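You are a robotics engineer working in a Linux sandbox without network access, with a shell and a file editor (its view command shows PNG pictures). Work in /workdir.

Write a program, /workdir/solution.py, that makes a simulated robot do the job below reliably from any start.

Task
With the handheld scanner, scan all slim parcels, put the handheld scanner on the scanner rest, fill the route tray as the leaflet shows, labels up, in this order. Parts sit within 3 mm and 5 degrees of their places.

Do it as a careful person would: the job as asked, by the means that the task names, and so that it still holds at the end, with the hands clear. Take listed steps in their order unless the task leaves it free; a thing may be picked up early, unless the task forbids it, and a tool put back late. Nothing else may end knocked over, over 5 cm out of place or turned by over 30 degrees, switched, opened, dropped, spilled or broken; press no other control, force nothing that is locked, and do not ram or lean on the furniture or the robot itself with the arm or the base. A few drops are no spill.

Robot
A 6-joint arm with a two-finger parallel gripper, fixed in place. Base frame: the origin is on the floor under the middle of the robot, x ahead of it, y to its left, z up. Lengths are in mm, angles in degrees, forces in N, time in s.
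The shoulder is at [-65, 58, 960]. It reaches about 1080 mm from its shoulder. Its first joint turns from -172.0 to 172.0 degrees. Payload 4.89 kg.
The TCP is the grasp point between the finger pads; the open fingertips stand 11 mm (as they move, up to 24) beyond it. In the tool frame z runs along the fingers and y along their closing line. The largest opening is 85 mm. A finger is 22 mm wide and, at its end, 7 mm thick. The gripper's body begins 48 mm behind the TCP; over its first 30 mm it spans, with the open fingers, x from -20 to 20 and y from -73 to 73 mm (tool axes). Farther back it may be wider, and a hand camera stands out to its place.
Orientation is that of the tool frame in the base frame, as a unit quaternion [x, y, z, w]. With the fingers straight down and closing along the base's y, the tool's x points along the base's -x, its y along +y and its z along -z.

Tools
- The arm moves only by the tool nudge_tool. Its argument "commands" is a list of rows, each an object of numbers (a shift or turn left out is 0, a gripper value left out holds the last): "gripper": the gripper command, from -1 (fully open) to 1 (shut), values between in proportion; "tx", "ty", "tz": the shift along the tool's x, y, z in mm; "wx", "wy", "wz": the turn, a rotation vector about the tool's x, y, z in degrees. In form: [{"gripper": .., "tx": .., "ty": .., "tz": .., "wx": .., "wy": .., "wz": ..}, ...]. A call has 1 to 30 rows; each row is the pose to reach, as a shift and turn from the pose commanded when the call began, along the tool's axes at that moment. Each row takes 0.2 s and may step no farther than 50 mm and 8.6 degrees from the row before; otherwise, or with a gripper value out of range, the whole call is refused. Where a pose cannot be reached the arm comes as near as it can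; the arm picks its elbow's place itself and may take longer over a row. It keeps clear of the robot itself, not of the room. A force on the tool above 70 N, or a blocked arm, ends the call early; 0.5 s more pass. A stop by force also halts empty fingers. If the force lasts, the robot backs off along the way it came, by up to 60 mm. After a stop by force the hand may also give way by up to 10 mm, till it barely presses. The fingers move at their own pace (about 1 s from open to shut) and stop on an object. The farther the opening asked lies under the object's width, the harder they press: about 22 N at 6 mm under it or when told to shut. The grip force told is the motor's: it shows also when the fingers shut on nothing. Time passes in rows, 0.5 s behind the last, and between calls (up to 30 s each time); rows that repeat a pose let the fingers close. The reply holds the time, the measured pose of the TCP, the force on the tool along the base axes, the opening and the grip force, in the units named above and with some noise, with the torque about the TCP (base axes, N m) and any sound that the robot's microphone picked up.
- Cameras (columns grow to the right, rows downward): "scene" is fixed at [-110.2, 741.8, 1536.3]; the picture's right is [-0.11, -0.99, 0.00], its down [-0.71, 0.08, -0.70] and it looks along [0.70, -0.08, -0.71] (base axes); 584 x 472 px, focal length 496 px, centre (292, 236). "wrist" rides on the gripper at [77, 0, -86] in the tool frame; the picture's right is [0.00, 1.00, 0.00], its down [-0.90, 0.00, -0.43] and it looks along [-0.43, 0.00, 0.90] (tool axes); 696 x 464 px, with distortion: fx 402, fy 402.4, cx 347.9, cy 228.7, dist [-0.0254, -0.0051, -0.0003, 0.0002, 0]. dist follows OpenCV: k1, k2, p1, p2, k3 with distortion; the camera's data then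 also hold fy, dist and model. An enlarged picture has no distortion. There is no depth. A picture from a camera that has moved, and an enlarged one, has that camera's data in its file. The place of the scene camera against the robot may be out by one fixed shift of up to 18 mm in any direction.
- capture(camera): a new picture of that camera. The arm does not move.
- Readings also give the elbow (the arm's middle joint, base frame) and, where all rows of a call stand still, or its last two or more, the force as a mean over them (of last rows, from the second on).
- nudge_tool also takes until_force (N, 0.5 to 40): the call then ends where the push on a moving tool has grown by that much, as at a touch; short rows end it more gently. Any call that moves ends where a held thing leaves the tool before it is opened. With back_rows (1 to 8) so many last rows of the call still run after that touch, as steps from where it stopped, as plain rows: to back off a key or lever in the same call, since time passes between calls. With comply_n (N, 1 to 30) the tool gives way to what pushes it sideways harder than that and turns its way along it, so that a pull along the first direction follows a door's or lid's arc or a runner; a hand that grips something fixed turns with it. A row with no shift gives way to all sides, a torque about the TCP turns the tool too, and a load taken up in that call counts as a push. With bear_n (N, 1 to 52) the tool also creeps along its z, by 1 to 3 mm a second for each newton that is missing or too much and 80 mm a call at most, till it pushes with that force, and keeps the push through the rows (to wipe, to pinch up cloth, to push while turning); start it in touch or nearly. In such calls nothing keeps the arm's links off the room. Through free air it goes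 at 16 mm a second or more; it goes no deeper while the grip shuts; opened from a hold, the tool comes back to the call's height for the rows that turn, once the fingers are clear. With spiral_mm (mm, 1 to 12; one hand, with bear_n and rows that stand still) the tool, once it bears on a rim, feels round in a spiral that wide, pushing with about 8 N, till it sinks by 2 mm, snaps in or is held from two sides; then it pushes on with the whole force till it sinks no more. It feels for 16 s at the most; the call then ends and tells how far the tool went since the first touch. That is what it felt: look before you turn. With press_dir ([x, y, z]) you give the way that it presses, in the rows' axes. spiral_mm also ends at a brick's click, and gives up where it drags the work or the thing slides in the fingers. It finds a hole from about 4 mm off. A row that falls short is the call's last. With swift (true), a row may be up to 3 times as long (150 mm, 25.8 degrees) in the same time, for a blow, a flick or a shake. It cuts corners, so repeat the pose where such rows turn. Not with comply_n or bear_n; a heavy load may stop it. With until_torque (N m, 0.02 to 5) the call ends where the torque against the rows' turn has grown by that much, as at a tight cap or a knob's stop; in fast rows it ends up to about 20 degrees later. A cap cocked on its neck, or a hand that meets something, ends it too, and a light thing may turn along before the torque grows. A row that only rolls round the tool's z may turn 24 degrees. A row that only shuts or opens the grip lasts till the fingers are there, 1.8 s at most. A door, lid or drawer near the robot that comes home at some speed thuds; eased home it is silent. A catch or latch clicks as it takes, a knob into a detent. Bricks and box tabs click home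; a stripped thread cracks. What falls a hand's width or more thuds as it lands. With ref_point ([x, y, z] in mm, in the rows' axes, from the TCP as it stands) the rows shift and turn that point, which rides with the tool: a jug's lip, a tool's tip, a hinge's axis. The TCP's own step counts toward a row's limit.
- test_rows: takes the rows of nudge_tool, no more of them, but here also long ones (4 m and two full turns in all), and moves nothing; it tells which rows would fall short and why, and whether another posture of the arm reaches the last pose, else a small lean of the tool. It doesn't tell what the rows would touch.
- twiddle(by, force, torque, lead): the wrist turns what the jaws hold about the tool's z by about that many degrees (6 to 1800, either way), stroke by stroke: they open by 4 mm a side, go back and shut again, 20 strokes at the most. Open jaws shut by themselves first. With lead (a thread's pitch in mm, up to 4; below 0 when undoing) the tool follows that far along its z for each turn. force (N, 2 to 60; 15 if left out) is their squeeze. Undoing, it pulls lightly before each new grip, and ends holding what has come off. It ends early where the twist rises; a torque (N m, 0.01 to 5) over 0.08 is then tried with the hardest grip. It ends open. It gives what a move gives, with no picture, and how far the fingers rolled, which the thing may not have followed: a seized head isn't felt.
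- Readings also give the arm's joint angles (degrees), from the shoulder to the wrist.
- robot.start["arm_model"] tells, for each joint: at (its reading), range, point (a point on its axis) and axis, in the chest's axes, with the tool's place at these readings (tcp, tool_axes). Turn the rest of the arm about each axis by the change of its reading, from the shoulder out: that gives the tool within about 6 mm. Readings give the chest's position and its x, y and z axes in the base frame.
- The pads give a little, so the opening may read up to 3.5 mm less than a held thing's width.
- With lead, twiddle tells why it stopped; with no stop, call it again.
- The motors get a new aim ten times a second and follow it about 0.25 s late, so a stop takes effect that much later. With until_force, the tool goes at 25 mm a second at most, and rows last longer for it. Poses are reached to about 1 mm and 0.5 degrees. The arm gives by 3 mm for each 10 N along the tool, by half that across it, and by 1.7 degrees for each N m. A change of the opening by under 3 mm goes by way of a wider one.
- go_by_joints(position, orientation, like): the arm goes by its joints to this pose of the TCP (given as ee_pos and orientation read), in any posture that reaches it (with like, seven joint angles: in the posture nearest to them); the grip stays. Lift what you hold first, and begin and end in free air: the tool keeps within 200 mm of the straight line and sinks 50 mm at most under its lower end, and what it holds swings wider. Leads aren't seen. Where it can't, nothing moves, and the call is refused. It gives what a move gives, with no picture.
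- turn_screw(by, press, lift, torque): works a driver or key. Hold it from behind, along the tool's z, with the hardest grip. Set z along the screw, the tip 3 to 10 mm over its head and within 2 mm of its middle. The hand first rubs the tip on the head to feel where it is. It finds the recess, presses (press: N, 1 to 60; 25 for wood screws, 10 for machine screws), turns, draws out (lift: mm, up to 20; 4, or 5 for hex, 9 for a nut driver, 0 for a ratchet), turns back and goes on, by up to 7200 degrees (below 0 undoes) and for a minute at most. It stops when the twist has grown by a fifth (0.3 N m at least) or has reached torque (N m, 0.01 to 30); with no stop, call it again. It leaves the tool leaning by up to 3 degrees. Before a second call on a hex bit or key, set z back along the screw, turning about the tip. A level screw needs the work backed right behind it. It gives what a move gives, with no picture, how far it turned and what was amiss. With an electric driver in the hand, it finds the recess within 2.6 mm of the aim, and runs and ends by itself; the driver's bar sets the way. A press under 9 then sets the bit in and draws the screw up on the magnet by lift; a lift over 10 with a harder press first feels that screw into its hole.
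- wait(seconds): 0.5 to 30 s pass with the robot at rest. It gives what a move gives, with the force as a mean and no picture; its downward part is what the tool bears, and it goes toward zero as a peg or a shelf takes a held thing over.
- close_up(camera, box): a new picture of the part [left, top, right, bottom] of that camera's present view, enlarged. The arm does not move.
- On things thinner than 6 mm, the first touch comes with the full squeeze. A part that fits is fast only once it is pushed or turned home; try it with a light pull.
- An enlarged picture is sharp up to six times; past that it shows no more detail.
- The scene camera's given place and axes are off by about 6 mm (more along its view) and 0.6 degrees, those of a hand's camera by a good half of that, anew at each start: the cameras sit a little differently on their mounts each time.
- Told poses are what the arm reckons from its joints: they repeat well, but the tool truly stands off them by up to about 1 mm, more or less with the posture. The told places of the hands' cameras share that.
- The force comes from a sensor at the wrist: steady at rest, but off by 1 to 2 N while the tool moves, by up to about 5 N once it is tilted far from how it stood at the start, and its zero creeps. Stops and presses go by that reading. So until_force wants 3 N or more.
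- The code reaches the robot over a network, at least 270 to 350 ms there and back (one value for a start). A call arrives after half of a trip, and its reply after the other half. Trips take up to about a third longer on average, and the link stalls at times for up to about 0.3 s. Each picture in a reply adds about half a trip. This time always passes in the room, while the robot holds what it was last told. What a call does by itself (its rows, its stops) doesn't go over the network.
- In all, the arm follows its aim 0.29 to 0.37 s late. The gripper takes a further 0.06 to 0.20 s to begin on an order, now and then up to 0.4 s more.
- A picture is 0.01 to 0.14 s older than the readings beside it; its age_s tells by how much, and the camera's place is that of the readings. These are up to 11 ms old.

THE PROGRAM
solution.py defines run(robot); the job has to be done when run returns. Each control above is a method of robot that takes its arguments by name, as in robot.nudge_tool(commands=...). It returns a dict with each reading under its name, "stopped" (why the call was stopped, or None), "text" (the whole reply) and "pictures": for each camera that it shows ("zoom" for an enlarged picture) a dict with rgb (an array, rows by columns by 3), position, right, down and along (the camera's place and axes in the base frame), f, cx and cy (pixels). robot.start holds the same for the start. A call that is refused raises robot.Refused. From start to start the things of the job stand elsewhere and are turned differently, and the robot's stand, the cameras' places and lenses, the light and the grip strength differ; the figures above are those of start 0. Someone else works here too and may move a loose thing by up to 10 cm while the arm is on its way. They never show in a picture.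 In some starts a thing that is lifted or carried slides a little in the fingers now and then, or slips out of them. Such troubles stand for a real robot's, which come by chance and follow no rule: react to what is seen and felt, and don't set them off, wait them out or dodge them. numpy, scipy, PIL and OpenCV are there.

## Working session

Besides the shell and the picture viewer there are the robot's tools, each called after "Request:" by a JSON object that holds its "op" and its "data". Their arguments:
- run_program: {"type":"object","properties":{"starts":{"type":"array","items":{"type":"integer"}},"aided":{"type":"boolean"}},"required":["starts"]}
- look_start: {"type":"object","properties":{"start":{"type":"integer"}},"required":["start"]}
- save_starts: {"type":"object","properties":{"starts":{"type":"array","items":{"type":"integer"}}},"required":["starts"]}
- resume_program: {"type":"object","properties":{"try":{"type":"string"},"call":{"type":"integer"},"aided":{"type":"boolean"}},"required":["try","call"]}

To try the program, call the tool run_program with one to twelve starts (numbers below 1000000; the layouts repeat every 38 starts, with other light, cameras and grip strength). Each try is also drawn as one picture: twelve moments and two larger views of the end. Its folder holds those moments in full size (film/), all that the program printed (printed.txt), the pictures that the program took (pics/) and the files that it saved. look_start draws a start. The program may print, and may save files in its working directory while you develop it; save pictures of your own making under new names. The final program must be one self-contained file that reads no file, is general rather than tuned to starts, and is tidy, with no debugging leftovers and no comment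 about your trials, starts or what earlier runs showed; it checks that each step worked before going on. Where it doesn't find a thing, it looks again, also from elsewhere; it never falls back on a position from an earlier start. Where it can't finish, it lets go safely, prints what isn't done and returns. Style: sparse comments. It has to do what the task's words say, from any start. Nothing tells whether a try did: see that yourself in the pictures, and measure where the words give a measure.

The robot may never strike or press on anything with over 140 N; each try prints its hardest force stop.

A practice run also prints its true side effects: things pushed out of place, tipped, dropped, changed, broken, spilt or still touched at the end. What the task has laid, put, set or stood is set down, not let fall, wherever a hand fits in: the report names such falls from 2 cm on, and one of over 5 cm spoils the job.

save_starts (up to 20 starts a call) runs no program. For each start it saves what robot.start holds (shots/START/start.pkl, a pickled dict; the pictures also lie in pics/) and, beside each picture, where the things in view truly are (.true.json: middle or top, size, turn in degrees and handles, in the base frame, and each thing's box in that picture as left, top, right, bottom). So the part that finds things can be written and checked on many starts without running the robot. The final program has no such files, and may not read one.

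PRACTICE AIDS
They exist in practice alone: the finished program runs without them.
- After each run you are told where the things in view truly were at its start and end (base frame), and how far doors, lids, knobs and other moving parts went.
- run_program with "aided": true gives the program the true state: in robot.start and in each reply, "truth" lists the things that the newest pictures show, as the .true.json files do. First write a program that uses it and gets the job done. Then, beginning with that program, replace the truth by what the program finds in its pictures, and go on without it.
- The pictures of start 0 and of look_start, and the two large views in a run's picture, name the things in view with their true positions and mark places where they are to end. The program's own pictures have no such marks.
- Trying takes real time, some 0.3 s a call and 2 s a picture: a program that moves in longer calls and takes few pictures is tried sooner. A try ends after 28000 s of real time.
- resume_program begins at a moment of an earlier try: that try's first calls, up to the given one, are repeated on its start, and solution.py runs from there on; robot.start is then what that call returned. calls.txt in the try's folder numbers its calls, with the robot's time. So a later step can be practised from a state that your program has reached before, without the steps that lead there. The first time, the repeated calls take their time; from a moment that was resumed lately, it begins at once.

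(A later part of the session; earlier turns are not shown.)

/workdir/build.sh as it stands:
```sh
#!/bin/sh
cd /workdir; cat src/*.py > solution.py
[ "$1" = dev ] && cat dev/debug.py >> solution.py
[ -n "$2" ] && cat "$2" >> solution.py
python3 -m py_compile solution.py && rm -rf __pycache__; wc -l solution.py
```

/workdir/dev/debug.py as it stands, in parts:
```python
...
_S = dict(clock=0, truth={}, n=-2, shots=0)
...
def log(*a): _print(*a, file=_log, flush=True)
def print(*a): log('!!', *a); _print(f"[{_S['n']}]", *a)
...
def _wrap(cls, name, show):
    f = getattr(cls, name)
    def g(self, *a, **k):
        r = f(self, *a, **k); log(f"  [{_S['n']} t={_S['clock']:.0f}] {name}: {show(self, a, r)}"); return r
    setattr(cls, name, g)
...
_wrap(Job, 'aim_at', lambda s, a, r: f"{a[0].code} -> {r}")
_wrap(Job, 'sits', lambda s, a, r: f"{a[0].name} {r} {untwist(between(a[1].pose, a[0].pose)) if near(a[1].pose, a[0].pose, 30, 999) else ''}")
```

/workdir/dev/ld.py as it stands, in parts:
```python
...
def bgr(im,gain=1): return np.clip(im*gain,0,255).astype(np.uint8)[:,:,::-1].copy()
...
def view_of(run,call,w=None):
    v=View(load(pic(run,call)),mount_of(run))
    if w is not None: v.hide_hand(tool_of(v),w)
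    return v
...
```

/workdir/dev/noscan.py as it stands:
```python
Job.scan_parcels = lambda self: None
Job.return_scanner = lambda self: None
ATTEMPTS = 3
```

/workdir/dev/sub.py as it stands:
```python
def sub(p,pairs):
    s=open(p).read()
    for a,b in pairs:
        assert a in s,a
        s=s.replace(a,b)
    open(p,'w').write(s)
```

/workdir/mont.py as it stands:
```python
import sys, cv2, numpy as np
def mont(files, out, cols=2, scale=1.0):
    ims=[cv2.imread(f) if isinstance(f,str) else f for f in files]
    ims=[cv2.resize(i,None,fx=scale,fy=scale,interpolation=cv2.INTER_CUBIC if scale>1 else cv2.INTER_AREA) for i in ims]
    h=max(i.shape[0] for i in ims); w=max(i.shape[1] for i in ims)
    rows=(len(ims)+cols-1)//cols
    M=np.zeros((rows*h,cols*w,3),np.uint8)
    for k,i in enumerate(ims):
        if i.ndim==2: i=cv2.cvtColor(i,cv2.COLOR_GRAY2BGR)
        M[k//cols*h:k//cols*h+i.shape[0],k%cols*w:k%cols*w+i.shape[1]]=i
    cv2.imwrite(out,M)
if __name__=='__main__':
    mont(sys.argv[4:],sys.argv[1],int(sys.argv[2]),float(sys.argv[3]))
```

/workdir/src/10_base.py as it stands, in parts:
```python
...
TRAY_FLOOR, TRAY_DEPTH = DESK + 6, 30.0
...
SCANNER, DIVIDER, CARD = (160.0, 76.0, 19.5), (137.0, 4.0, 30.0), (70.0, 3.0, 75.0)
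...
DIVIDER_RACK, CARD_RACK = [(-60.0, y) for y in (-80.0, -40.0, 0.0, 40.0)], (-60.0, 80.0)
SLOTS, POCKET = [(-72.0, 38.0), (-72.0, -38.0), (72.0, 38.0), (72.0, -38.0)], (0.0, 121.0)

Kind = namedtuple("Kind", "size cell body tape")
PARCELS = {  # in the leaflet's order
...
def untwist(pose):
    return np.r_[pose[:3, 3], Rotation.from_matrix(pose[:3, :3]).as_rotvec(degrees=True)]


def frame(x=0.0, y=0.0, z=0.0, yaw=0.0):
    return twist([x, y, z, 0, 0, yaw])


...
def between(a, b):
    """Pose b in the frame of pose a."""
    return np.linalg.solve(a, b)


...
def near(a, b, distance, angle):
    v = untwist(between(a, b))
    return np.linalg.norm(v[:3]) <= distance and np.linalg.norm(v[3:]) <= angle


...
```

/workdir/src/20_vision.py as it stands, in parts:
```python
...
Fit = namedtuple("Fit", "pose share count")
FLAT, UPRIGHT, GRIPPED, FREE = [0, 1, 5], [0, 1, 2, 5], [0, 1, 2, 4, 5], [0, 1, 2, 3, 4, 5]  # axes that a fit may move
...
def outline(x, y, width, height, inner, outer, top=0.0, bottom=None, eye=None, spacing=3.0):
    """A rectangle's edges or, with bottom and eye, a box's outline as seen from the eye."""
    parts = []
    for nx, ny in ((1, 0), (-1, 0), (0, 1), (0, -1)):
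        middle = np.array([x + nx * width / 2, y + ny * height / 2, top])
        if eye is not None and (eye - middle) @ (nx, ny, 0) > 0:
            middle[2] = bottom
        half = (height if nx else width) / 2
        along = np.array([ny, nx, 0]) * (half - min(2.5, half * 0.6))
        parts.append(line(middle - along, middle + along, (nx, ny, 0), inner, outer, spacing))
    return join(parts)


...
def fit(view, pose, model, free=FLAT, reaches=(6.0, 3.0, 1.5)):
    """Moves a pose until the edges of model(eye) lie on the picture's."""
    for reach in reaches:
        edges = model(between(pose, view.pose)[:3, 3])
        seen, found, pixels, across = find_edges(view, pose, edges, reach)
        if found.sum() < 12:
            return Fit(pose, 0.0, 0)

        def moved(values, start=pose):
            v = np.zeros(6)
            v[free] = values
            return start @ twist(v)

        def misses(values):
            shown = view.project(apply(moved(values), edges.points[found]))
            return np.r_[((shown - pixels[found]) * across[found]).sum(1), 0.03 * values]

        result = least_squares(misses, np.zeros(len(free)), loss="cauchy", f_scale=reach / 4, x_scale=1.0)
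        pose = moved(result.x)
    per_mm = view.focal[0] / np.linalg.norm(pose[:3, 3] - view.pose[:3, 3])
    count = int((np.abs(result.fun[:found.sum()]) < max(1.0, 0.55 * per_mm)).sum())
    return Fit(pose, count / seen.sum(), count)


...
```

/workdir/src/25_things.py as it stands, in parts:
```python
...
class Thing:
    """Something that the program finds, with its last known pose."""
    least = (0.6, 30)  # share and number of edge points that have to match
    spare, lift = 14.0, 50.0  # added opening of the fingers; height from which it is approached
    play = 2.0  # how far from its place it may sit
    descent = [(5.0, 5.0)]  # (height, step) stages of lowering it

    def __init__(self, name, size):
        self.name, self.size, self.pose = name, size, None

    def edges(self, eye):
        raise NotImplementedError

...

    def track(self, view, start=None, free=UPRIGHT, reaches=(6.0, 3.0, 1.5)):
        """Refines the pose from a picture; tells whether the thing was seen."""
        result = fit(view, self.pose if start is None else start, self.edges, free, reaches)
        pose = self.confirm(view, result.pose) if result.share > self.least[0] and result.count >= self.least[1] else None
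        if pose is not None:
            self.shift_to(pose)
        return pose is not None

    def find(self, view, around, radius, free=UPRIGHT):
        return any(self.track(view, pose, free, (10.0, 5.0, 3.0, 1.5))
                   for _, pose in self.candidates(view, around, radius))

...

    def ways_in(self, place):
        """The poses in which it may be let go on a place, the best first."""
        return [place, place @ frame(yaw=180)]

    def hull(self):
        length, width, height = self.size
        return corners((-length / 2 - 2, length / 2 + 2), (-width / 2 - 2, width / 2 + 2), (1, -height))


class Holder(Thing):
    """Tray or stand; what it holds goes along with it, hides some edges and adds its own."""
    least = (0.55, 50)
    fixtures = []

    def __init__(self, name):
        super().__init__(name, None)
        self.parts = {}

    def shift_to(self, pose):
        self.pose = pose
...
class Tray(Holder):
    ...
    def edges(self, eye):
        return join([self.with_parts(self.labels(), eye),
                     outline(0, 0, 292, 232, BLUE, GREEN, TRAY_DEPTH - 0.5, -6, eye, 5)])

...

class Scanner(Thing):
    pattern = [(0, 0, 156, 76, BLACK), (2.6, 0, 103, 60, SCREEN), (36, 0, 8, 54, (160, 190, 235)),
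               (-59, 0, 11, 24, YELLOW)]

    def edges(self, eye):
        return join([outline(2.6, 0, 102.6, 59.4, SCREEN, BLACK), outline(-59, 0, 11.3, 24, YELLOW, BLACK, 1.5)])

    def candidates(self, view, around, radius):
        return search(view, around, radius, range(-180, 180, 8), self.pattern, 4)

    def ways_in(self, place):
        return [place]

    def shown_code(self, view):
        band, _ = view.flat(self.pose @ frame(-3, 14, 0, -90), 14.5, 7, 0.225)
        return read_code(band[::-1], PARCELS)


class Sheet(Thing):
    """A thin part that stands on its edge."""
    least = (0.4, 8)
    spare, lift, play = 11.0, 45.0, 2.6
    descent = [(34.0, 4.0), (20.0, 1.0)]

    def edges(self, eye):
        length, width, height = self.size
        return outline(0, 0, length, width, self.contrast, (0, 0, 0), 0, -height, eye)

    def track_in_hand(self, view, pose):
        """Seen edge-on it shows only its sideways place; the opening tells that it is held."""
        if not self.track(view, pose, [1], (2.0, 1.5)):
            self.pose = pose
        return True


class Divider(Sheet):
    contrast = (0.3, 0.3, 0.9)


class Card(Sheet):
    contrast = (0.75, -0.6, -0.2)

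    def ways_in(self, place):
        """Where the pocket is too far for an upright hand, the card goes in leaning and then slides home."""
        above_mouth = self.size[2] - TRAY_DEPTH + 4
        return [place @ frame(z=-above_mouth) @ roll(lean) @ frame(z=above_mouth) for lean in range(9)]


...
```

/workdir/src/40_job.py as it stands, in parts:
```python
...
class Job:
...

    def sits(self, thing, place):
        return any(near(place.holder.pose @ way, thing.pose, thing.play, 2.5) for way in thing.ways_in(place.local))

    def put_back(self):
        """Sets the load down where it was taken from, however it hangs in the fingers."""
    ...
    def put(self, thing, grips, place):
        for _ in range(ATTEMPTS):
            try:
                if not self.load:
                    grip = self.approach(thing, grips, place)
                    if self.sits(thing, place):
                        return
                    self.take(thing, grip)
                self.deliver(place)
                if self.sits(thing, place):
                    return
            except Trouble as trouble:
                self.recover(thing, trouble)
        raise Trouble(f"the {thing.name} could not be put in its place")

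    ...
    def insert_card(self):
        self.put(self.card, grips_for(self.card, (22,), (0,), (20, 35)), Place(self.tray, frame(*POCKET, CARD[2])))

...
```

View /workdir/tmp/a.png

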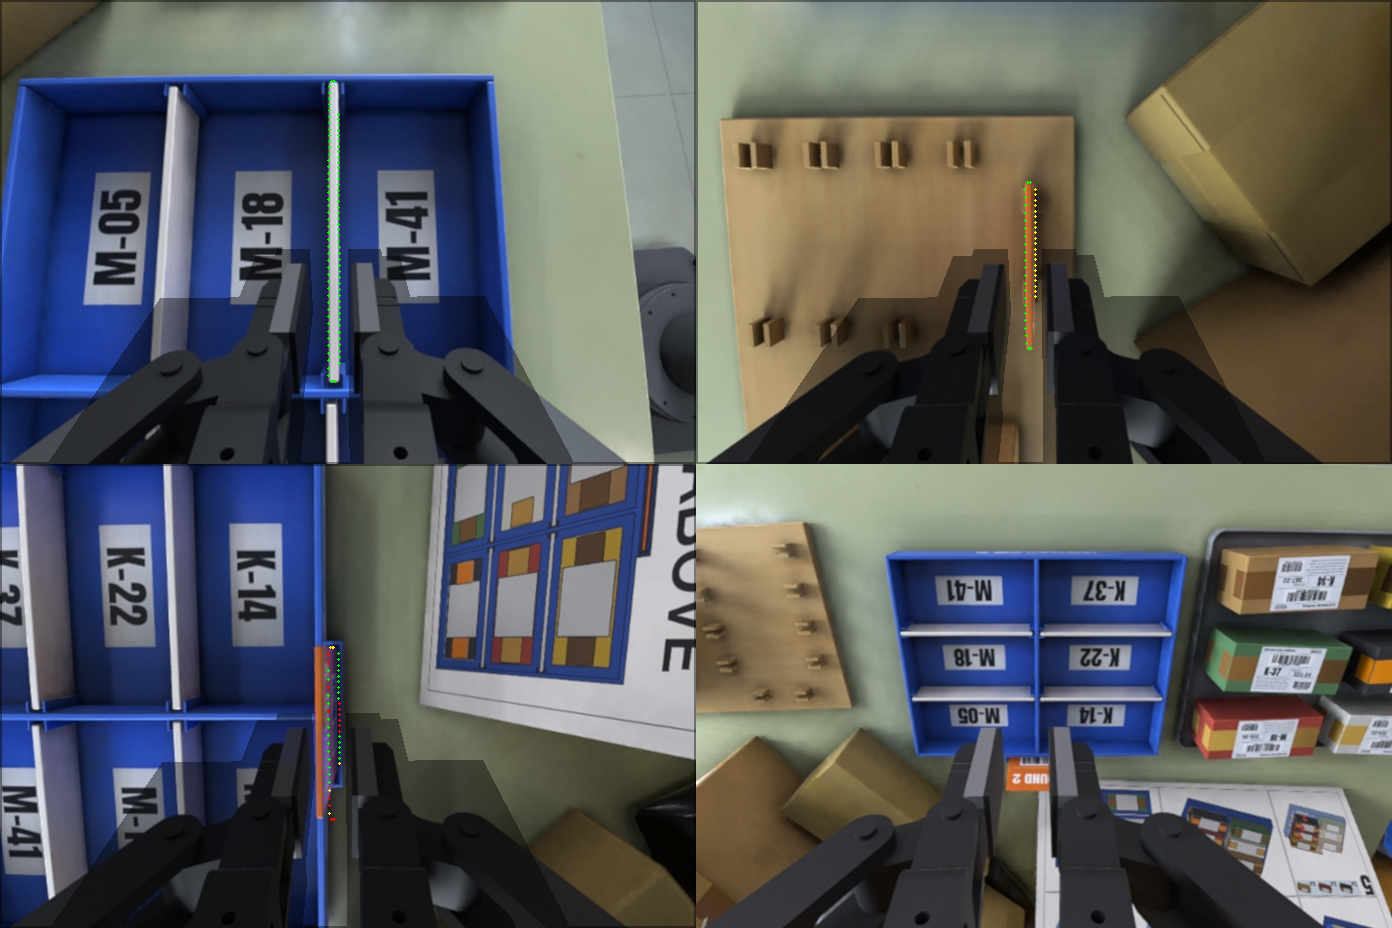

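```bash
cd /workdir; python3 - <<'EOF'
exec(open('dev/sub.py').read())
sub('src/10_base.py',[("(72.0, -38.0)], (0.0, 121.0)\n","(72.0, -38.0)], (0.0, 121.0)\nPOCKET_DEPTH = 25.0\n")])
sub('src/20_vision.py',[('''    """A rectangle's edges or, with bottom and eye, a box's outline as seen from the eye."""''','''    """A rectangle's edges. With an eye it is the top of a box: the edges that face the eye are taken at its bottom, if any."""'''),
("""        if eye is not None and (eye - middle) @ (nx, ny, 0) > 0:
            middle[2] = bottom
""","""        if eye is not None and (eye - middle) @ (nx, ny, 0) > (2 if bottom is None else 0):
            if bottom is None:
                continue
            middle[2] = bottom
"""),
('''picture's."""
    for reach in reaches:''','''picture's."""
    first = pose
    for reach in reaches:'''),
("""            return np.r_[((shown - pixels[found]) * across[found]).sum(1), 0.03 * values]
""","""            return np.r_[((shown - pixels[found]) * across[found]).sum(1), 0.05 * values]
"""),
("""    count = int((np.abs(result.fun[:found.sum()]) < max(1.0, 0.55 * per_mm)).sum())
    return Fit(pose, count / seen.sum(), count)
""","""    matched = edges.normals[found][np.abs(result.fun[:found.sum()]) < max(1.0, 0.55 * per_mm)]
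    pinned = all(np.abs(matched[:, axis]).sum() >= 2 for axis in (0, 1) if axis in free)
    if not pinned or not near(first, pose, 3 * reaches[0], 30):
        return Fit(pose, 0.0, 0)
    return Fit(pose, len(matched) / seen.sum(), len(matched))
""")])
sub('src/25_things.py',[("play = 2.0  #","play = (2.0, 2.0, 2.5)  #"),("11.0, 45.0, 2.6\n    descent = [(34.0, 4.0), (20.0, 1.0)]\n","11.0, 45.0\n"),("spare, lift, play = 11.0","spare, lift = 11.0"),
("""        length, width, height = self.size
        return outline(0, 0, length, width, self.contrast, (0, 0, 0), 0, -height, eye)""","""        return outline(0, 0, *self.size[:2], self.contrast, (0, 0, 0), eye=eye)"""),
("    contrast = (0.3, 0.3, 0.9)\n","    contrast, play = (0.3, 0.3, 0.9), (3.5, 3.0, 3.0)\n    descent = [(TRAY_DEPTH + 4, 4.0), (TRAY_DEPTH - 10, 1.0)]\n"),
("    contrast = (0.75, -0.6, -0.2)\n","    contrast, play = (0.75, -0.6, -0.2), (3.5, 6.5, 4.0)\n    descent = [(POCKET_DEPTH + 4, 4.0), (POCKET_DEPTH - 8, 1.0)]\n"),
("self.size[2] - TRAY_DEPTH + 4","self.size[2] - POCKET_DEPTH + 4"),
("""    def hull(self):""","""    def sits_at(self, place):
        misses = (untwist(between(place @ frame(yaw=turn), self.pose)) for turn in self.turns)
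        return any(np.linalg.norm(miss[:3] / self.play) <= 1 and np.linalg.norm(miss[3:]) <= 2.5 for miss in misses)

    def hull(self):"""),
("return [place, place @ frame(yaw=180)]","return [place @ frame(yaw=turn) for turn in self.turns]"),
("    play = (2.0, 2.0, 2.5)  # how far from its place it may sit\n","    play, turns = (2.0, 2.0, 2.5), (0, 180)  # how far from its place it may sit, and which ways round\n"),
("""    def ways_in(self, place):
        return [place]

""",""),
("class Scanner(Thing):\n","class Scanner(Thing):\n    turns = (0,)\n"),
])
sub('src/40_job.py',[("""    def sits(self, thing, place):
        return any(near(place.holder.pose @ way, thing.pose, thing.play, 2.5) for way in thing.ways_in(place.local))

""",""),("self.sits(thing, place)","thing.sits_at(place.pose)"),("frame(*POCKET, CARD[2])","frame(*POCKET, TRAY_DEPTH - POCKET_DEPTH + CARD[2])")])
s=open('dev/debug.py').read()
s=s[:s.index("_wrap(Job, 'sits'")]+'''_sits = Thing.sits_at
def sits_at(self, place):
    r = _sits(self, place)
    if near(place, self.pose, 30, 999): log(f"  [{_S['n']} t={_S['clock']:.0f}] sits: {self.name} {r} {untwist(between(place, self.pose))}")
    return r
Thing.sits_at = sits_at
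'''
open('dev/debug.py','w').write(s)
EOF
./build.sh dev dev/noscan.py
```

```text
1112 solution.py
```

Request:
{"op": "run_program", "data": {"starts": [2,0], "aided": true}}

```text
start 2: the program ran to its end; ended at 538 s after 265 calls; force stops 0; side effects: none; picture: runs/023_start2/film.png
truly, at the start (base frame, mm): handheld scanner middle [889.0, 64.0, 820.0], turned -47.0 degrees; scanner rest top [889.0, 64.0, 810.0], turned -47.0 degrees; slim parcel middle [386.0, 566.0, 783.0], turned -46.0 degrees; slim parcel middle [415.0, 794.0, 780.0], turned -51.0 degrees; slim parcel middle [450.0, 623.0, 785.0], turned 129.0 degrees; slim parcel middle [285.0, 681.0, 781.0], turned -52.0 degrees; slim parcel middle [515.0, 680.0, 782.0], turned -47.0 degrees; slim parcel middle [350.0, 737.0, 784.0], turned 134.0 degrees; white divider middle [740.0, 130.0, 774.0], turned -47.0 degrees; white divider middle [769.0, 158.0, 774.0], turned -47.0 degrees; white divider middle [798.0, 185.0, 774.0], turned -47.0 degrees; white divider middle [827.0, 213.0, 774.0], turned -47.0 degrees; orange route card middle [856.0, 240.0, 796.0], turned -47.0 degrees; grey inbound tray middle [400.0, 680.0, 756.0], turned -49.0 degrees
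truly, at the end (base frame, mm): handheld scanner middle [889.0, 64.0, 820.0], turned -47.0 degrees; scanner rest top [889.0, 64.0, 810.0], turned -47.0 degrees; slim parcel middle [637.0, 542.0, 785.0], turned -49.0 degrees; slim parcel middle [579.0, 492.0, 782.0], turned -49.0 degrees; slim parcel middle [523.0, 442.0, 787.0], turned -49.0 degrees; slim parcel middle [730.0, 435.0, 783.0], turned -48.0 degrees; slim parcel middle [674.0, 384.0, 784.0], turned -49.0 degrees; slim parcel middle [617.0, 334.0, 786.0], turned -49.0 degrees; white divider middle [607.0, 517.0, 771.0], turned -49.0 degrees; white divider middle [550.0, 467.0, 771.0], turned -49.0 degrees; white divider middle [702.0, 409.0, 771.0], turned -49.0 degrees; white divider middle [645.0, 358.0, 771.0], turned -49.0 degrees; orange route card middle [718.0, 519.0, 800.0], turned -48.0 degrees; blue route tray middle [630.0, 441.0, 768.0], turned -49.0 degrees
truly, parts that move: front scan key slides from 0 (shut) to 1 (open) mm: -0 at the start, -0 to -0 on the way, -0 at the end; left scan key slides from 0 (shut) to 1 (open) mm: -0 at the start, -0 to -0 on the way, -0 at the end

start 0: the program ran to its end; ended at 511 s after 262 calls; force stops 0; side effects: none; picture: runs/023_start0/film.png
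truly, at the start (base frame, mm): handheld scanner middle [883.0, 237.0, 820.0], turned -42.0 degrees; scanner rest top [883.0, 237.0, 810.0], turned -42.0 degrees; slim parcel middle [386.0, 708.0, 783.0], turned -46.0 degrees; slim parcel middle [415.0, 936.0, 780.0], turned -51.0 degrees; slim parcel middle [450.0, 765.0, 785.0], turned 129.0 degrees; slim parcel middle [285.0, 822.0, 781.0], turned -52.0 degrees; slim parcel middle [515.0, 821.0, 782.0], turned -47.0 degrees; slim parcel middle [350.0, 879.0, 784.0], turned 134.0 degrees; white divider middle [729.0, 291.0, 774.0], turned -42.0 degrees; white divider middle [756.0, 320.0, 774.0], turned -42.0 degrees; white divider middle [783.0, 350.0, 774.0], turned -42.0 degrees; white divider middle [810.0, 380.0, 774.0], turned -42.0 degrees; orange route card middle [836.0, 410.0, 796.0], turned -42.0 degrees
truly, at the end (base frame, mm): handheld scanner middle [883.0, 237.0, 820.0], turned -42.0 degrees; scanner rest top [883.0, 237.0, 810.0], turned -42.0 degrees; slim parcel middle [635.0, 683.0, 785.0], turned -49.0 degrees; slim parcel middle [578.0, 633.0, 782.0], turned -48.0 degrees; slim parcel middle [521.0, 583.0, 787.0], turned -49.0 degrees; slim parcel middle [730.0, 575.0, 783.0], turned -49.0 degrees; slim parcel middle [673.0, 524.0, 784.0], turned -49.0 degrees; slim parcel middle [614.0, 476.0, 786.0], turned -49.0 degrees; white divider middle [607.0, 658.0, 771.0], turned -48.0 degrees; white divider middle [550.0, 608.0, 771.0], turned -48.0 degrees; white divider middle [702.0, 550.0, 771.0], turned -48.0 degrees; white divider middle [644.0, 500.0, 771.0], turned -48.0 degrees; orange route card middle [715.0, 658.0, 799.0], turned -49.0 degrees; blue route tray middle [630.0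, 583.0, 768.0], turned -49.0 degrees
truly, parts that move: front scan key slides from 0 (shut) to 1 (open) mm: -0 at the start, -0 to -0 on the way, -0 at the end; left scan key slides from 0 (shut) to 1 (open) mm: -0 at the start, -0 to -0 on the way, -0 at the end
```

```bash
cd /workdir; for s in 2 0; do grep -E "sits|choose: parcel|FAIL|!!" runs/023_start$s/log.txt | grep -v "share=0.0" | sed 's/  */ /g' | cut -c1-150; done; ./lg 023_start0 235 262
```

```text
 [42 t=93] sits: divider 1 True [ 0.29 0.43 -0.48 0. -0. 0.02]
 [62 t=132] sits: divider 2 True [-0.05 0.14 0.02 0. -0. 0.01]
 [82 t=170] sits: divider 3 True [-0.02 0.22 -0.61 0. -0. -0.25]
 [105 t=215] sits: divider 4 True [ 1.42 -0.6 -0.09 0. -0. 0.03]
 [129 t=262] sits: route card True [-0.12 3.05 0.93 0. -0. 0.17]
 [129 t=262] choose: parcel K-37 grip [-0. 0. -3.45] z [ 0. 0. -1.] x -1.0 place [-72. -76. 62. 0. 0. 0.]
 [151 t=311] sits: parcel K-37 False [-0.17 1.81 1.1 0. -0. 0.1 ]
 [151 t=311] choose: parcel K-37 grip [-0. 0. -3.45] z [ 0. 0. -1.] x -1.0 place [-72. -76. 62. 0. 0. 0.]
 [154 t=314] sits: parcel K-37 True [ 0.23 1.79 1.07 0. -0. 0.1 ]
 [154 t=314] choose: parcel K-22 grip [-0. 0. 6.75] z [ 0. 0. -1.] x -1.0 place [-72. 0. 52. 0. 0. 0.]
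 [175 t=355] sits: parcel K-22 True [-0.26 0.27 0.92 0. -0. -0.29]
 [175 t=355] choose: parcel K-14 grip [-0. 0. -3.65] z [ 0. 0. -1.] x -1.0 place [-72. 76. 58. 0. 0. 0.]
 [196 t=394] sits: parcel K-14 True [ 0.06 1.47 1.07 0. -0. -0.34]
 [196 t=394] choose: parcel M-41 grip [-0. 0. -3.45] z [ 0. 0. -1.] x -1.0 place [ 72. -76. 60. 0. 0. 0.]
 [219 t=444] sits: parcel M-41 True [-0.36 0.22 1.38 0. -0. 0.08]
 [219 t=444] choose: parcel M-18 grip [-0. 0. -1.25] z [ 0. 0. -1.] x -1.0 place [72. 0. 56. 0. 0. 0.]
 [241 t=488] sits: parcel M-18 True [ 0.05 0.47 1.89 0. -0. -0.08]
 [241 t=488] choose: parcel M-05 grip [-0. 0. 4.35] z [ 0. 0. -1.] x -1.0 place [72. 76. 54. 0. 0. 0.]
 [262 t=530] sits: parcel M-05 True [-0.87 0.25 1.54 0. -0. 0.1 ]
 [42 t=94] sits: divider 1 True [ 0.02 -0.29 -0.31 0. -0. 0.36]
 [64 t=133] sits: divider 2 True [ 0.34 -0.42 -0.58 0. -0. 0.33]
 [84 t=169] sits: divider 3 True [ 0.33 -0.2 -0.41 0. -0. 0.48]
 [107 t=213] sits: divider 4 True [ 0.19 -0.37 -0.25 0. -0. 0.21]
 [130 t=255] sits: route card True [ 0.11 -4.39 0.76 0. -0. 0.14]
 [130 t=255] choose: parcel K-37 grip [-0. 0. -3.45] z [ 0. 0. -1.] x -1.0 place [-72. -76. 62. 0. 0. 0.]
 [152 t=298] sits: parcel K-37 True [-0.32 -0.32 0.95 0. -0. -0.34]
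 [152 t=298] choose: parcel K-22 grip [23.9 -1.19 5.26] z [-0.57 0.06 -0.82] x -0.8 place [-72. 0. 52. 0. 0. 0.]
 [173 t=337] sits: parcel K-22 True [-0.04 -0.83 1.06 0. -0. 0.35]
 [173 t=337] choose: parcel K-14 grip [-0. 0. -3.65] z [ 0. 0. -1.] x -1.0 place [-72. 76. 58. 0. 0. 0.]
 [194 t=375] sits: parcel K-14 True [ 0.2 -0.33 1.05 0. -0. -0.33]
 [194 t=375] choose: parcel M-41 grip [-4.27 0. -1.61] z [ 0.21 -0. -0.98] x 1.0 place [ 72. -76. 60. 0. 0. 0.]
 [217 t=420] sits: parcel M-41 True [-0.47 -0.12 0.69 0. -0. 0.12]
 [217 t=420] choose: parcel M-18 grip [8.44 0. 5.43] z [-0.41 0. -0.91] x -0.9 place [72. 0. 56. 0. 0. 0.]
 [237 t=461] sits: parcel M-18 True [ 0.01 -0.51 1.42 0. -0. -0.05]
 [237 t=461] choose: parcel M-05 grip [-0. 0. 0.35] z [ 0. 0. -1.] x -1.0 place [72. 76. 54. 0. 0. 0.]
 [259 t=503] sits: parcel M-05 True [-0.15 -0.17 1.05 0. -0. -0.06]
 [237] track route tray ok d=[ 0.03 -0.2 0.36 0. -0. -0.03] share=0.71 n=463 at [625.33 578. 756.7 -48.63]
 [237] track parcel M-18 ok d=[ 0.01 -0.51 1.42 0. -0. -0.05] share=1.00 n=128 at [672.55 523.62 814.13 -48.68]
 [237 t=461] sits: parcel M-18 True [ 0.01 -0.51 1.42 0. -0. -0.05]
 [237 t=461] choose: parcel M-05 grip [-0. 0. 0.35] z [ 0. 0. -1.] x -1.0 place [72. 76. 54. 0. 0. 0.]
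 [241] track parcel M-05 ok d=[-0.97 1.54 -4.08 0. -0. 0.12] share=0.89 n=110 at [285.45 821.32 808.77 -51.45]
 [244] feel step 5.0 left [-0.35 -0.02 -0.12] F=[0.1 0. 0.9] w=68.4
 [245] track parcel M-05 ok d=[ 0.33 0.08 0. 0. -0. 0. ] share=0.79 n=90 at [285.72 821.11 808.77 -51.44]
 [246] shut w=54.0 f=22.4
 [248] track parcel M-05 ok d=[ 0.76 -0.06 -0.71 -0. -0.35 -0.12] share=0.74 n=68 at [285.62 820.37 879.25 -51.28]
 [251] track parcel M-05 ok d=[ 0.01 -0.03 -0.01 0. -0. 0.01] share=0.74 n=68 at [729.94 574.25 884.04 -48.63]
 [251] track route tray ok d=[ 0.66 -0.28 -0.61 0. -0. 0.08] share=0.71 n=132 at [625.56 577.32 756.1 -48.54]
 [255] feel step 5.0 left [0.33 0.45 0.37] F=[ 0.1 -0.2 -0.6] w=54.0
 [256 t=500] STOP row 6: touch F=[ 0. -0.2 0.4] at [730.6 574. 811.8] w=54.0
 [256] feel step 2.0 left [ 0.63 -0.05 6.47] F=[ 0. -0.2 0.4] w=54.0
 [259] track route tray ok d=[ 0.32 0.23 -0.44 0. -0. -0.06] share=0.75 n=308 at [625.95 577.24 755.66 -48.6 ]
 [259] track parcel M-05 ok d=[-0.15 -0.17 1.05 0. -0. -0.06] share=0.88 n=109 at [730.34 573.48 810.71 -48.66]
 [259 t=503] sits: parcel M-05 True [-0.15 -0.17 1.05 0. -0. -0.06]
```

View /workdir/runs/023_start0/film.png

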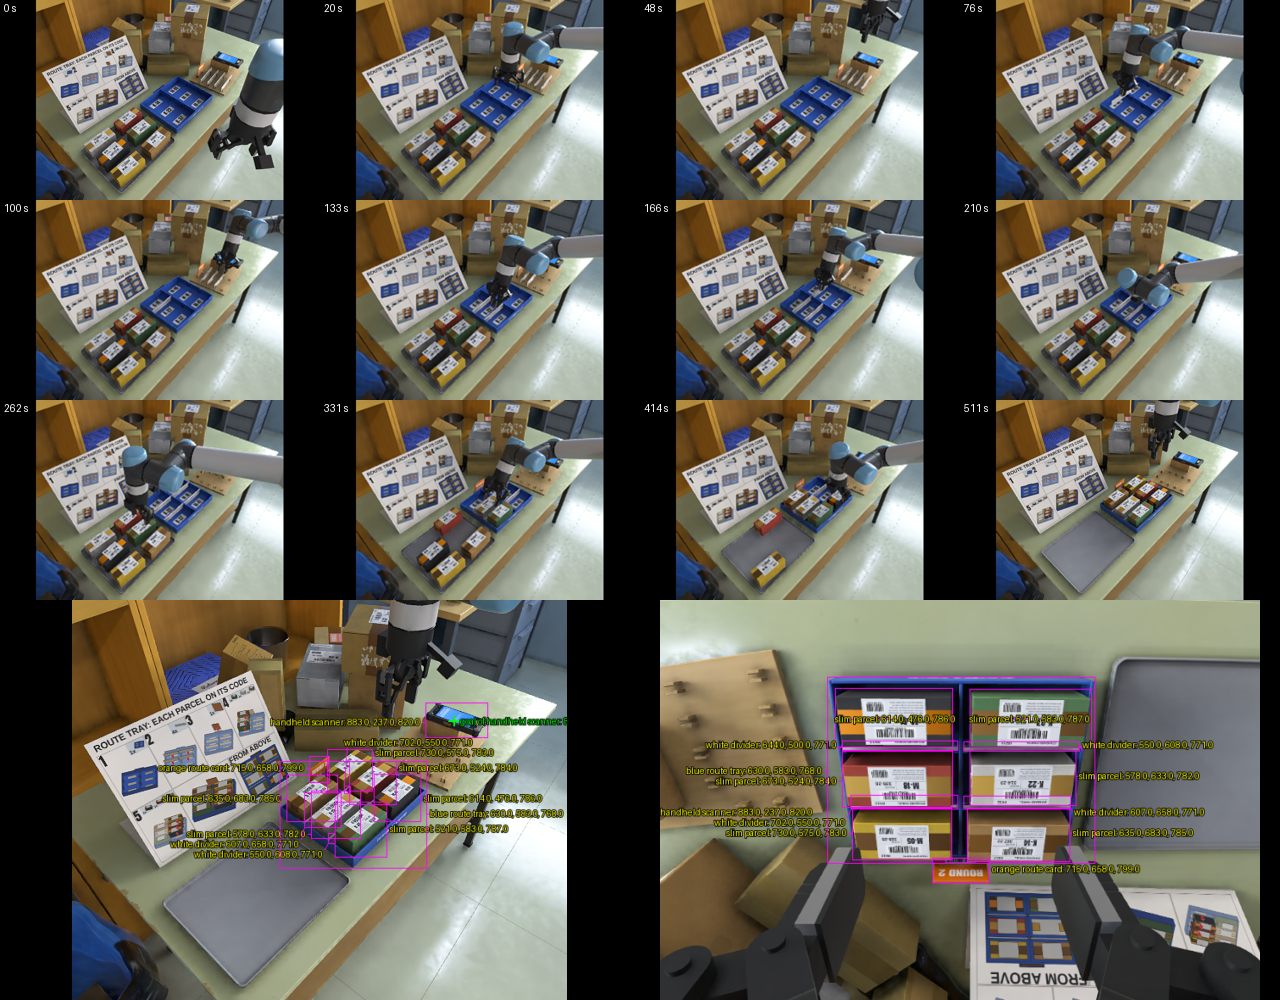

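```bash
cd /workdir; ./lg 023_start2 129 154;  ./lg 023_start2 184 196; grep -c . runs/023_start2/log.txt
```

```text
 [129] track route tray ok d=[ 0.09 0.23 0.13 0. -0. -0.02] share=0.68 n=266 at [625.64 437.58 756.24 -48.49]
 [129] track route card ok d=[-0.12 3.05 0.93 0. -0. 0.17] share=0.94 n=45 at [718.46 519.88 837.17 -48.33]
 [129 t=262] sits: route card True [-0.12 3.05 0.93 0. -0. 0.17]
 [129 t=262] choose: parcel K-37 grip [-0. 0. -3.45] z [ 0. 0. -1.] x -1.0 place [-72. -76. 62. 0. 0. 0.]
 [133] track parcel K-37 ok d=[-0.74 -1.79 -2.82 0. 0. 0.08] share=1.00 n=128 at [449.89 622.65 816.85 129.5 ]
 [137] feel step 5.0 left [0.31 0.25 0. ] F=[ 0.3 -0.4 0.8] w=66.9
 [138] track parcel K-37 ok d=[ 0.17 -0.37 0. 0. 0. -0.04] share=1.00 n=117 at [450.07 623.02 816.85 129.46]
 [139] shut w=52.8 f=24.5
 [141] track parcel K-37 ok d=[ 0.51 -0.7 -0.58 -0. 0.04 -0. ] share=1.00 n=100 at [449.56 622.79 887.52 129.1 ]
 [144] track parcel K-37 ok d=[ 0.07 -0.02 -0.12 -0. -0.11 0.02] share=0.68 n=68 at [521.55 441.43 890.01 -48.4 ]
 [144] track route tray ok d=[ 0.43 1.07 -1.71 0. -0. 0.04] share=0.90 n=189 at [626.73 437.97 754.53 -48.45]
 [146] feel step 5.0 left [ 0.5 0.07 -0.41] F=[ 0.5 -0.8 -1.1] w=52.8
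 [147 t=306] STOP row 5: touch F=[-0.6 -0.1 -1.3] at [522. 443.4 815.6] w=52.8
 [147] feel step 2.0 left [0.6 0.07 7.99] F=[-0.6 -0.1 -1.3] w=52.8
 [148 t=307] STOP row 4: touch F=[-0.5 -0.4 -1.1] at [521.7 443.3 815.6] w=52.8
 [148] feel step 2.0 left [ 0.3 -0.03 7.99] F=[-0.5 -0.4 -1.1] w=52.8
 [151] track route tray ok d=[ 0.1 -1.06 1.56 0. -0. -0.11] share=0.77 n=442 at [626. 437.19 756.09 -48.55]
 [151] track parcel K-37 ok d=[-0.17 1.81 1.1 0. -0. 0.1 ] share=0.86 n=110 at [522.61 442.18 819.19 -48.46]
 [151 t=311] sits: parcel K-37 False [-0.17 1.81 1.1 0. -0. 0.1 ]
 [151 t=311] choose: parcel K-37 grip [-0. 0. -3.45] z [ 0. 0. -1.] x -1.0 place [-72. -76. 62. 0. 0. 0.]
 [154] track route tray ok d=[-0.28 0.16 -0.3 0. -0. 0.01] share=0.92 n=532 at [625.94 437.5 755.79 -48.54]
 [154] track parcel K-37 ok d=[ 0.4 -0.02 -0.02 0. -0. 0. ] share=0.86 n=110 at [522.8 442.15 818.86 -48.44]
 [154 t=314] sits: parcel K-37 True [ 0.23 1.79 1.07 0. -0. 0.1 ]
 [154 t=314] choose: parcel K-22 grip [-0. 0. 6.75] z [ 0. 0. -1.] x -1.0 place [-72. 0. 52. 0. 0. 0.]
 [184] shut w=54.0 f=25.0
 [186] track parcel K-14 ok d=[ 0.29 -0.62 -0.44 -0. -0.1 0.09] share=0.73 n=73 at [385.01 565.23 883.5 -45.53]
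 [188] track parcel K-14 ok d=[ 0.01 0.01 -0. -0. -0.03 0.01] share=0.71 n=71 at [635.87 542.79 885.44 -48.44]
 [188] track route tray ok d=[ 0.63 0.09 -0.1 0. -0. -0.01] share=0.85 n=157 at [626.31 437.03 755.59 -48.56]
 [192] feel step 5.0 left [0.28 0.47 0.21] F=[-0.2 0.1 -1.3] w=54.0
 [193 t=390] STOP row 4: touch F=[-0.1 -0.3 -1. ] at [636.2 542.4 811.5] w=54.0
 [193] feel step 2.0 left [0.48 0.27 6.81] F=[-0.1 -0.3 -1. ] w=54.0
 [196] track route tray ok d=[-0.16 -0.07 -0.04 0. -0. 0.03] share=0.70 n=384 at [626.15 437.1 755.55 -48.54]
 [196] track parcel K-14 ok d=[ 0.06 1.47 1.07 0. -0. -0.34] share=0.83 n=106 at [636.57 542.31 814.61 -48.87]
 [196 t=394] sits: parcel K-14 True [ 0.06 1.47 1.07 0. -0. -0.34]
 [196 t=394] choose: parcel M-41 grip [-0. 0. -3.45] z [ 0. 0. -1.] x -1.0 place [ 72. -76. 60. 0. 0. 0.]
182
```

```bash
cd /workdir; python3 - <<'EOF'
exec(open('dev/sub.py').read())
sub('src/25_things.py',[("    least = (0.6, 30)  #","    free = UPRIGHT\n    least = (0.6, 30)  #"),
("def track(self, view, start=None, free=UPRIGHT, reaches","def track(self, view, start=None, free=None, reaches"),
("self.edges, free, reaches","self.edges, free or self.free, reaches"),
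("def find(self, view, around, radius, free=UPRIGHT)","def find(self, view, around, radius, free=None)"),
("    least = (0.55, 50)","    free, least = FLAT, (0.55, 50)"),
("(2.0, 2.0, 2.5), (0, 180)","(2.0, 2.0, 5.0), (0, 180)")])
sub('dev/debug.py',[("free=UPRIGHT, reaches","free=None, reaches")])
EOF
./build.sh dev
```

```text
1110 solution.py
```

Request:
{"op": "run_program", "data": {"starts": [5,1,3,4], "aided": true}}

```text
start 5: the program ran to its end; ended at 914 s after 447 calls; force stops 0; side effects: none; picture: runs/024_start5/film.png
truly, at the start (base frame, mm): handheld scanner middle [920.0, -45.0, 820.0], turned -52.0 degrees; scanner rest top [920.0, -45.0, 810.0], turned -52.0 degrees; slim parcel middle [421.0, 460.0, 783.0], turned -46.0 degrees; slim parcel middle [450.0, 688.0, 780.0], turned -51.0 degrees; slim parcel middle [486.0, 517.0, 785.0], turned 129.0 degrees; slim parcel middle [321.0, 575.0, 781.0], turned -52.0 degrees; slim parcel middle [550.0, 574.0, 782.0], turned -47.0 degrees; slim parcel middle [385.0, 631.0, 784.0], turned 134.0 degrees; white divider middle [778.0, 34.0, 774.0], turned -52.0 degrees; white divider middle [809.0, 59.0, 774.0], turned -52.0 degrees; white divider middle [841.0, 83.0, 774.0], turned -52.0 degrees; white divider middle [872.0, 108.0, 774.0], turned -52.0 degrees; orange route card middle [903.0, 133.0, 796.0], turned -52.0 degrees; blue route tray middle [665.0, 335.0, 768.0], turned -49.0 degrees; front scan key middle [874.0, -82.0, 829.0], slid to -0.0 (shut 0.0, open 1.0); left scan key middle [907.0, -8.0, 820.0], slid to -0.0 (shut 0.0, open 1.0)
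truly, at the end (base frame, mm): handheld scanner middle [920.0, -45.0, 820.0], turned -52.0 degrees; scanner rest top [920.0, -45.0, 810.0], turned -52.0 degrees; slim parcel middle [672.0, 437.0, 785.0], turned -49.0 degrees; slim parcel middle [615.0, 386.0, 782.0], turned -48.0 degrees; slim parcel middle [557.0, 336.0, 787.0], turned -49.0 degrees; slim parcel middle [766.0, 329.0, 783.0], turned -49.0 degrees; slim parcel middle [709.0, 278.0, 784.0], turned -49.0 degrees; slim parcel middle [652.0, 228.0, 786.0], turned -49.0 degrees; white divider middle [643.0, 411.0, 771.0], turned -49.0 degrees; white divider middle [585.0, 361.0, 771.0], turned -49.0 degrees; white divider middle [737.0, 303.0, 771.0], turned -48.0 degrees; white divider middle [680.0, 253.0, 771.0], turned -49.0 degrees; orange route card middle [752.0, 411.0, 799.0], turned -49.0 degrees; blue route tray middle [665.0, 335.0, 768.0], turned -49.0 degrees
truly, parts that move: front scan key slides from 0 (shut) to 1 (open) mm: -0 at the start, -0 to -0 on the way, -0 at the end; left scan key slides from 0 (shut) to 1 (open) mm: -0 at the start, -0 to 1.3 on the way, -0 at the end; right scan key slides from 0 (shut) to 1 (open) mm: -0 at the start, -0 to 1.3 on the way, -0 at the end; scanner power key slides from 0 (shut) to 1 (open) mm: -0 at the start, -0 to -0 on the way, -0 at the end

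start 1: the program ran to its end; ended at 866 s after 414 calls; force stops 0; side effects: none; picture: runs/024_start1/film.png
truly, at the start (base frame, mm): handheld scanner middle [805.0, 125.0, 820.0], turned -50.0 degrees; scanner rest top [805.0, 125.0, 810.0], turned -50.0 degrees; slim parcel middle [350.0, 602.0, 783.0], turned -46.0 degrees; slim parcel middle [379.0, 830.0, 780.0], turned -51.0 degrees; slim parcel middle [415.0, 659.0, 785.0], turned 129.0 degrees; slim parcel middle [250.0, 716.0, 781.0], turned -52.0 degrees; slim parcel middle [479.0, 715.0, 782.0], turned -47.0 degrees; slim parcel middle [314.0, 773.0, 784.0], turned 134.0 degrees; white divider middle [660.0, 200.0, 774.0], turned -50.0 degrees; white divider middle [691.0, 225.0, 774.0], turned -50.0 degrees; white divider middle [721.0, 251.0, 774.0], turned -50.0 degrees; white divider middle [752.0, 277.0, 774.0], turned -50.0 degrees; orange route card middle [782.0, 302.0, 796.0], turned -50.0 degrees; front scan key middle [759.0, 87.0, 829.0], slid to -0.0 (shut 0.0, open 1.0); left scan key middle [790.0, 161.0, 820.0], slid to -0.0 (shut 0.0, open 1.0); wooden parts stand middle [760.0, 205.0, 780.0], turned -50.0 degrees
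truly, at the end (base frame, mm): handheld scanner middle [805.0, 125.0, 820.0], turned -50.0 degrees; scanner rest top [805.0, 125.0, 810.0], turned -50.0 degrees; slim parcel middle [350.0, 602.0, 783.0], turned -46.0 degrees; slim parcel middle [379.0, 830.0, 780.0], turned -51.0 degrees; slim parcel middle [415.0, 659.0, 785.0], turned 129.0 degrees; slim parcel middle [250.0, 716.0, 781.0], turned -52.0 degrees; slim parcel middle [479.0, 715.0, 782.0], turned -47.0 degrees; slim parcel middle [314.0, 773.0, 784.0], turned 134.0 degrees; white divider middle [572.0, 553.0, 771.0], turned -49.0 degrees; white divider middle [515.0, 503.0, 771.0], turned -49.0 degrees; white divider middle [667.0, 445.0, 771.0], turned -49.0 degrees; white divider middle [610.0, 394.0, 771.0], turned -49.0 degrees; orange route card middle [619.0, 439.0, 794.0], turned -50.0 degrees; blue route tray middle [594.0, 477.0, 768.0], turned -49.0 degrees
truly, parts that move: front scan key slides from 0 (shut) to 1 (open) mm: -0 at the start, -0 to -0 on the way, -0 at the end; left scan key slides from 0 (shut) to 1 (open) mm: -0 at the start, -0 to 1.3 on the way, -0 at the end; right scan key slides from 0 (shut) to 1 (open) mm: -0 at the start, -0 to 1.3 on the way, -0 at the end; scanner power key slides from 0 (shut) to 1 (open) mm: -0 at the start, -0 to -0 on the way, -0 at the end
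[311] route card: the arm stopped short (stopped in row 19: the held thing left the tool; the commanded pose is now the measured one)
[333] route card: it is not where it was seen
[354] route card: it is not where it was seen
[375] route card: it is not where it was seen
[394] route card: it is not where it was seen
[412] route card: it is not where it was seen
[414] Stopped: the route card could not be put in its place. Not done: insert the route card; put the parcels in the tray.

start 3: the program ran to its end; ended at 876 s after 444 calls; force stops 0; side effects: none; picture: runs/024_start3/film.png
truly, at the start (base frame, mm): handheld scanner middle [862.0, 167.0, 820.0], turned -47.0 degrees; scanner rest top [862.0, 168.0, 810.0], turned -47.0 degrees; slim parcel middle [386.0, 637.0, 783.0], turned -46.0 degrees; slim parcel middle [415.0, 865.0, 780.0], turned -51.0 degrees; slim parcel middle [450.0, 694.0, 785.0], turned 129.0 degrees; slim parcel middle [285.0, 751.0, 781.0], turned -52.0 degrees; slim parcel middle [515.0, 751.0, 782.0], turned -47.0 degrees; slim parcel middle [350.0, 808.0, 784.0], turned 134.0 degrees; white divider middle [714.0, 235.0, 774.0], turned -47.0 degrees; white divider middle [744.0, 262.0, 774.0], turned -47.0 degrees; white divider middle [773.0, 289.0, 774.0], turned -47.0 degrees; white divider middle [803.0, 316.0, 774.0], turned -47.0 degrees; orange route card middle [832.0, 344.0, 796.0], turned -47.0 degrees; front scan key middle [819.0, 127.0, 829.0], slid to -0.0 (shut 0.0, open 1.0); left scan key middle [846.0, 203.0, 820.0], slid to -0.0 (shut 0.0, open 1.0); wooden parts stand middle [814.0, 245.0, 780.0], turned -47.0 degrees
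truly, at the end (base frame, mm): handheld scanner middle [863.0, 168.0, 820.0], turned -47.0 degrees; scanner rest top [862.0, 168.0, 810.0], turned -47.0 degrees; slim parcel middle [636.0, 614.0, 785.0], turned -49.0 degrees; slim parcel middle [578.0, 563.0, 782.0], turned -49.0 degrees; slim parcel middle [522.0, 514.0, 787.0], turned -49.0 degrees; slim parcel middle [731.0, 506.0, 783.0], turned -49.0 degrees; slim parcel middle [674.0, 455.0, 784.0], turned -49.0 degrees; slim parcel middle [616.0, 405.0, 786.0], turned -49.0 degrees; white divider middle [607.0, 588.0, 771.0], turned -49.0 degrees; white divider middle [550.0, 538.0, 771.0], turned -49.0 degrees; white divider middle [701.0, 480.0, 771.0], turned -49.0 degrees; white divider middle [645.0, 430.0, 771.0], turned -49.0 degrees; orange route card middle [717.0, 589.0, 799.0], turned -49.0 degrees; blue route tray middle [630.0, 512.0, 768.0], turned -49.0 degrees
truly, parts that move: front scan key slides from 0 (shut) to 1 (open) mm: -0 at the start, -0 to -0 on the way, -0 at the end; left scan key slides from 0 (shut) to 1 (open) mm: -0 at the start, -0 to 1.3 on the way, -0 at the end; right scan key slides from 0 (shut) to 1 (open) mm: -0 at the start, -0 to 1.3 on the way, -0 at the end; scanner power key slides from 0 (shut) to 1 (open) mm: -0 at the start, -0 to -0 on the way, -0 at the end

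start 4: the program ran to its end; ended at 871 s after 445 calls; force stops 0; side effects: none; picture: runs/024_start4/film.png
truly, at the start (base frame, mm): handheld scanner middle [860.0, 146.0, 820.0], turned -47.0 degrees; scanner rest top [860.0, 146.0, 810.0], turned -47.0 degrees; slim parcel middle [386.0, 637.0, 783.0], turned -46.0 degrees; slim parcel middle [414.0, 865.0, 780.0], turned -51.0 degrees; slim parcel middle [450.0, 694.0, 785.0], turned 129.0 degrees; slim parcel middle [285.0, 751.0, 781.0], turned -52.0 degrees; slim parcel middle [515.0, 751.0, 782.0], turned -47.0 degrees; slim parcel middle [350.0, 808.0, 784.0], turned 134.0 degrees; white divider middle [711.0, 213.0, 774.0], turned -47.0 degrees; white divider middle [740.0, 240.0, 774.0], turned -47.0 degrees; white divider middle [769.0, 267.0, 774.0], turned -47.0 degrees; white divider middle [799.0, 295.0, 774.0], turned -47.0 degrees; orange route card middle [828.0, 322.0, 796.0], turned -47.0 degrees; front scan key middle [817.0, 106.0, 829.0], slid to -0.0 (shut 0.0, open 1.0)
truly, at the end (base frame, mm): handheld scanner middle [860.0, 146.0, 820.0], turned -47.0 degrees; scanner rest top [860.0, 146.0, 810.0], turned -47.0 degrees; slim parcel middle [635.0, 613.0, 785.0], turned -49.0 degrees; slim parcel middle [579.0, 563.0, 782.0], turned -48.0 degrees; slim parcel middle [522.0, 512.0, 787.0], turned -49.0 degrees; slim parcel middle [731.0, 505.0, 783.0], turned -49.0 degrees; slim parcel middle [674.0, 455.0, 784.0], turned -49.0 degrees; slim parcel middle [616.0, 406.0, 786.0], turned -49.0 degrees; white divider middle [607.0, 588.0, 771.0], turned -49.0 degrees; white divider middle [550.0, 538.0, 771.0], turned -49.0 degrees; white divider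 middle [702.0, 480.0, 771.0], turned -49.0 degrees; white divider middle [644.0, 430.0, 771.0], turned -49.0 degrees; orange route card middle [717.0, 589.0, 799.0], turned -48.0 degrees; blue route tray middle [630.0, 512.0, 768.0], turned -49.0 degrees
truly, parts that move: front scan key slides from 0 (shut) to 1 (open) mm: -0 at the start, -0 to -0 on the way, -0 at the end; left scan key slides from 0 (shut) to 1 (open) mm: -0 at the start, -0 to 1.3 on the way, -0 at the end; right scan key slides from 0 (shut) to 1 (open) mm: -0 at the start, -0 to 1.3 on the way, -0 at the end; scanner power key slides from 0 (shut) to 1 (open) mm: -0 at the start, -0 to -0 on the way, -0 at the end
```

```bash
cd /workdir; cp -r src /tmp/src_024; ./lg 024_start1 300 314; grep -hE "left the tool|False|FAIL|aim_at" runs/024_start[534]/log.txt | grep -v "share=0.0" | sed 's/  */ /g' | cut -c1-150 | grep -vE "aim_at: (....) -> \1"; cat > dev/t.py <<'EOF'
exec(open('dev/ld.py').read())
import os
D='runs/024_start1/'
caps=[int(l.split()[0]) for l in open(D+'calls.txt') if 'capture' in l]
c=min(k for k in caps if k>311)
ims=[bgr(view_of('024_start1',c).rgb), cv2.imread(sorted(glob.glob(D+'film/*'))[-1])]
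print(c,ims[1].shape)
mont([ims[0],cv2.resize(ims[1],(696,464))],'tmp/a.png',2,1)
EOF
python3 dev/t.py
```

```text
 [302] track stand ok d=[-0.18 0.37 0. 0. -0. -0.05] share=0.88 n=169 at [760.58 205.41 758. -49.97]
 [302] track route card ok d=[-0.13 -0.56 -0.72 0. -0. -0.1 ] share=1.00 n=27 at [782.73 302.54 832.98 -50.07]
 [306] feel step 5.0 left [-0.39 0.46 -0.28] F=[-0.4 -0.2 -0.9] w=14.0
 [307] track route card ok d=[ 0.09 0.04 0. 0. -0. 0.09] share=1.00 n=27 at [782.82 302.5 832.98 -49.98]
 [308] shut w=2.3 f=26.5
 [311 t=627] STOP row 19: the held thing left the tool; the F=[-0.1 -0.1 -0.2] at [641.4 507. 922.5] w=0.0
!! route card: the arm stopped short (row 19: the held thing left the tool; the commanded pose is now the measured one)
 [312] shut w=0.0 f=25.4
 [441] track route tray FAIL d=[-0.48 -0.34 0. 0. -0. 0.33] share=0.46 n=186 at [625.75 510.16 756. -48.46]
 [334] track parcel K-22 FAIL d=[-0.35 2.73 -1.24 0. -0. 0.08] share=0.59 n=73 at [450.46 687.08 807.21 -50.5 ]
315 (400, 640, 3)
```

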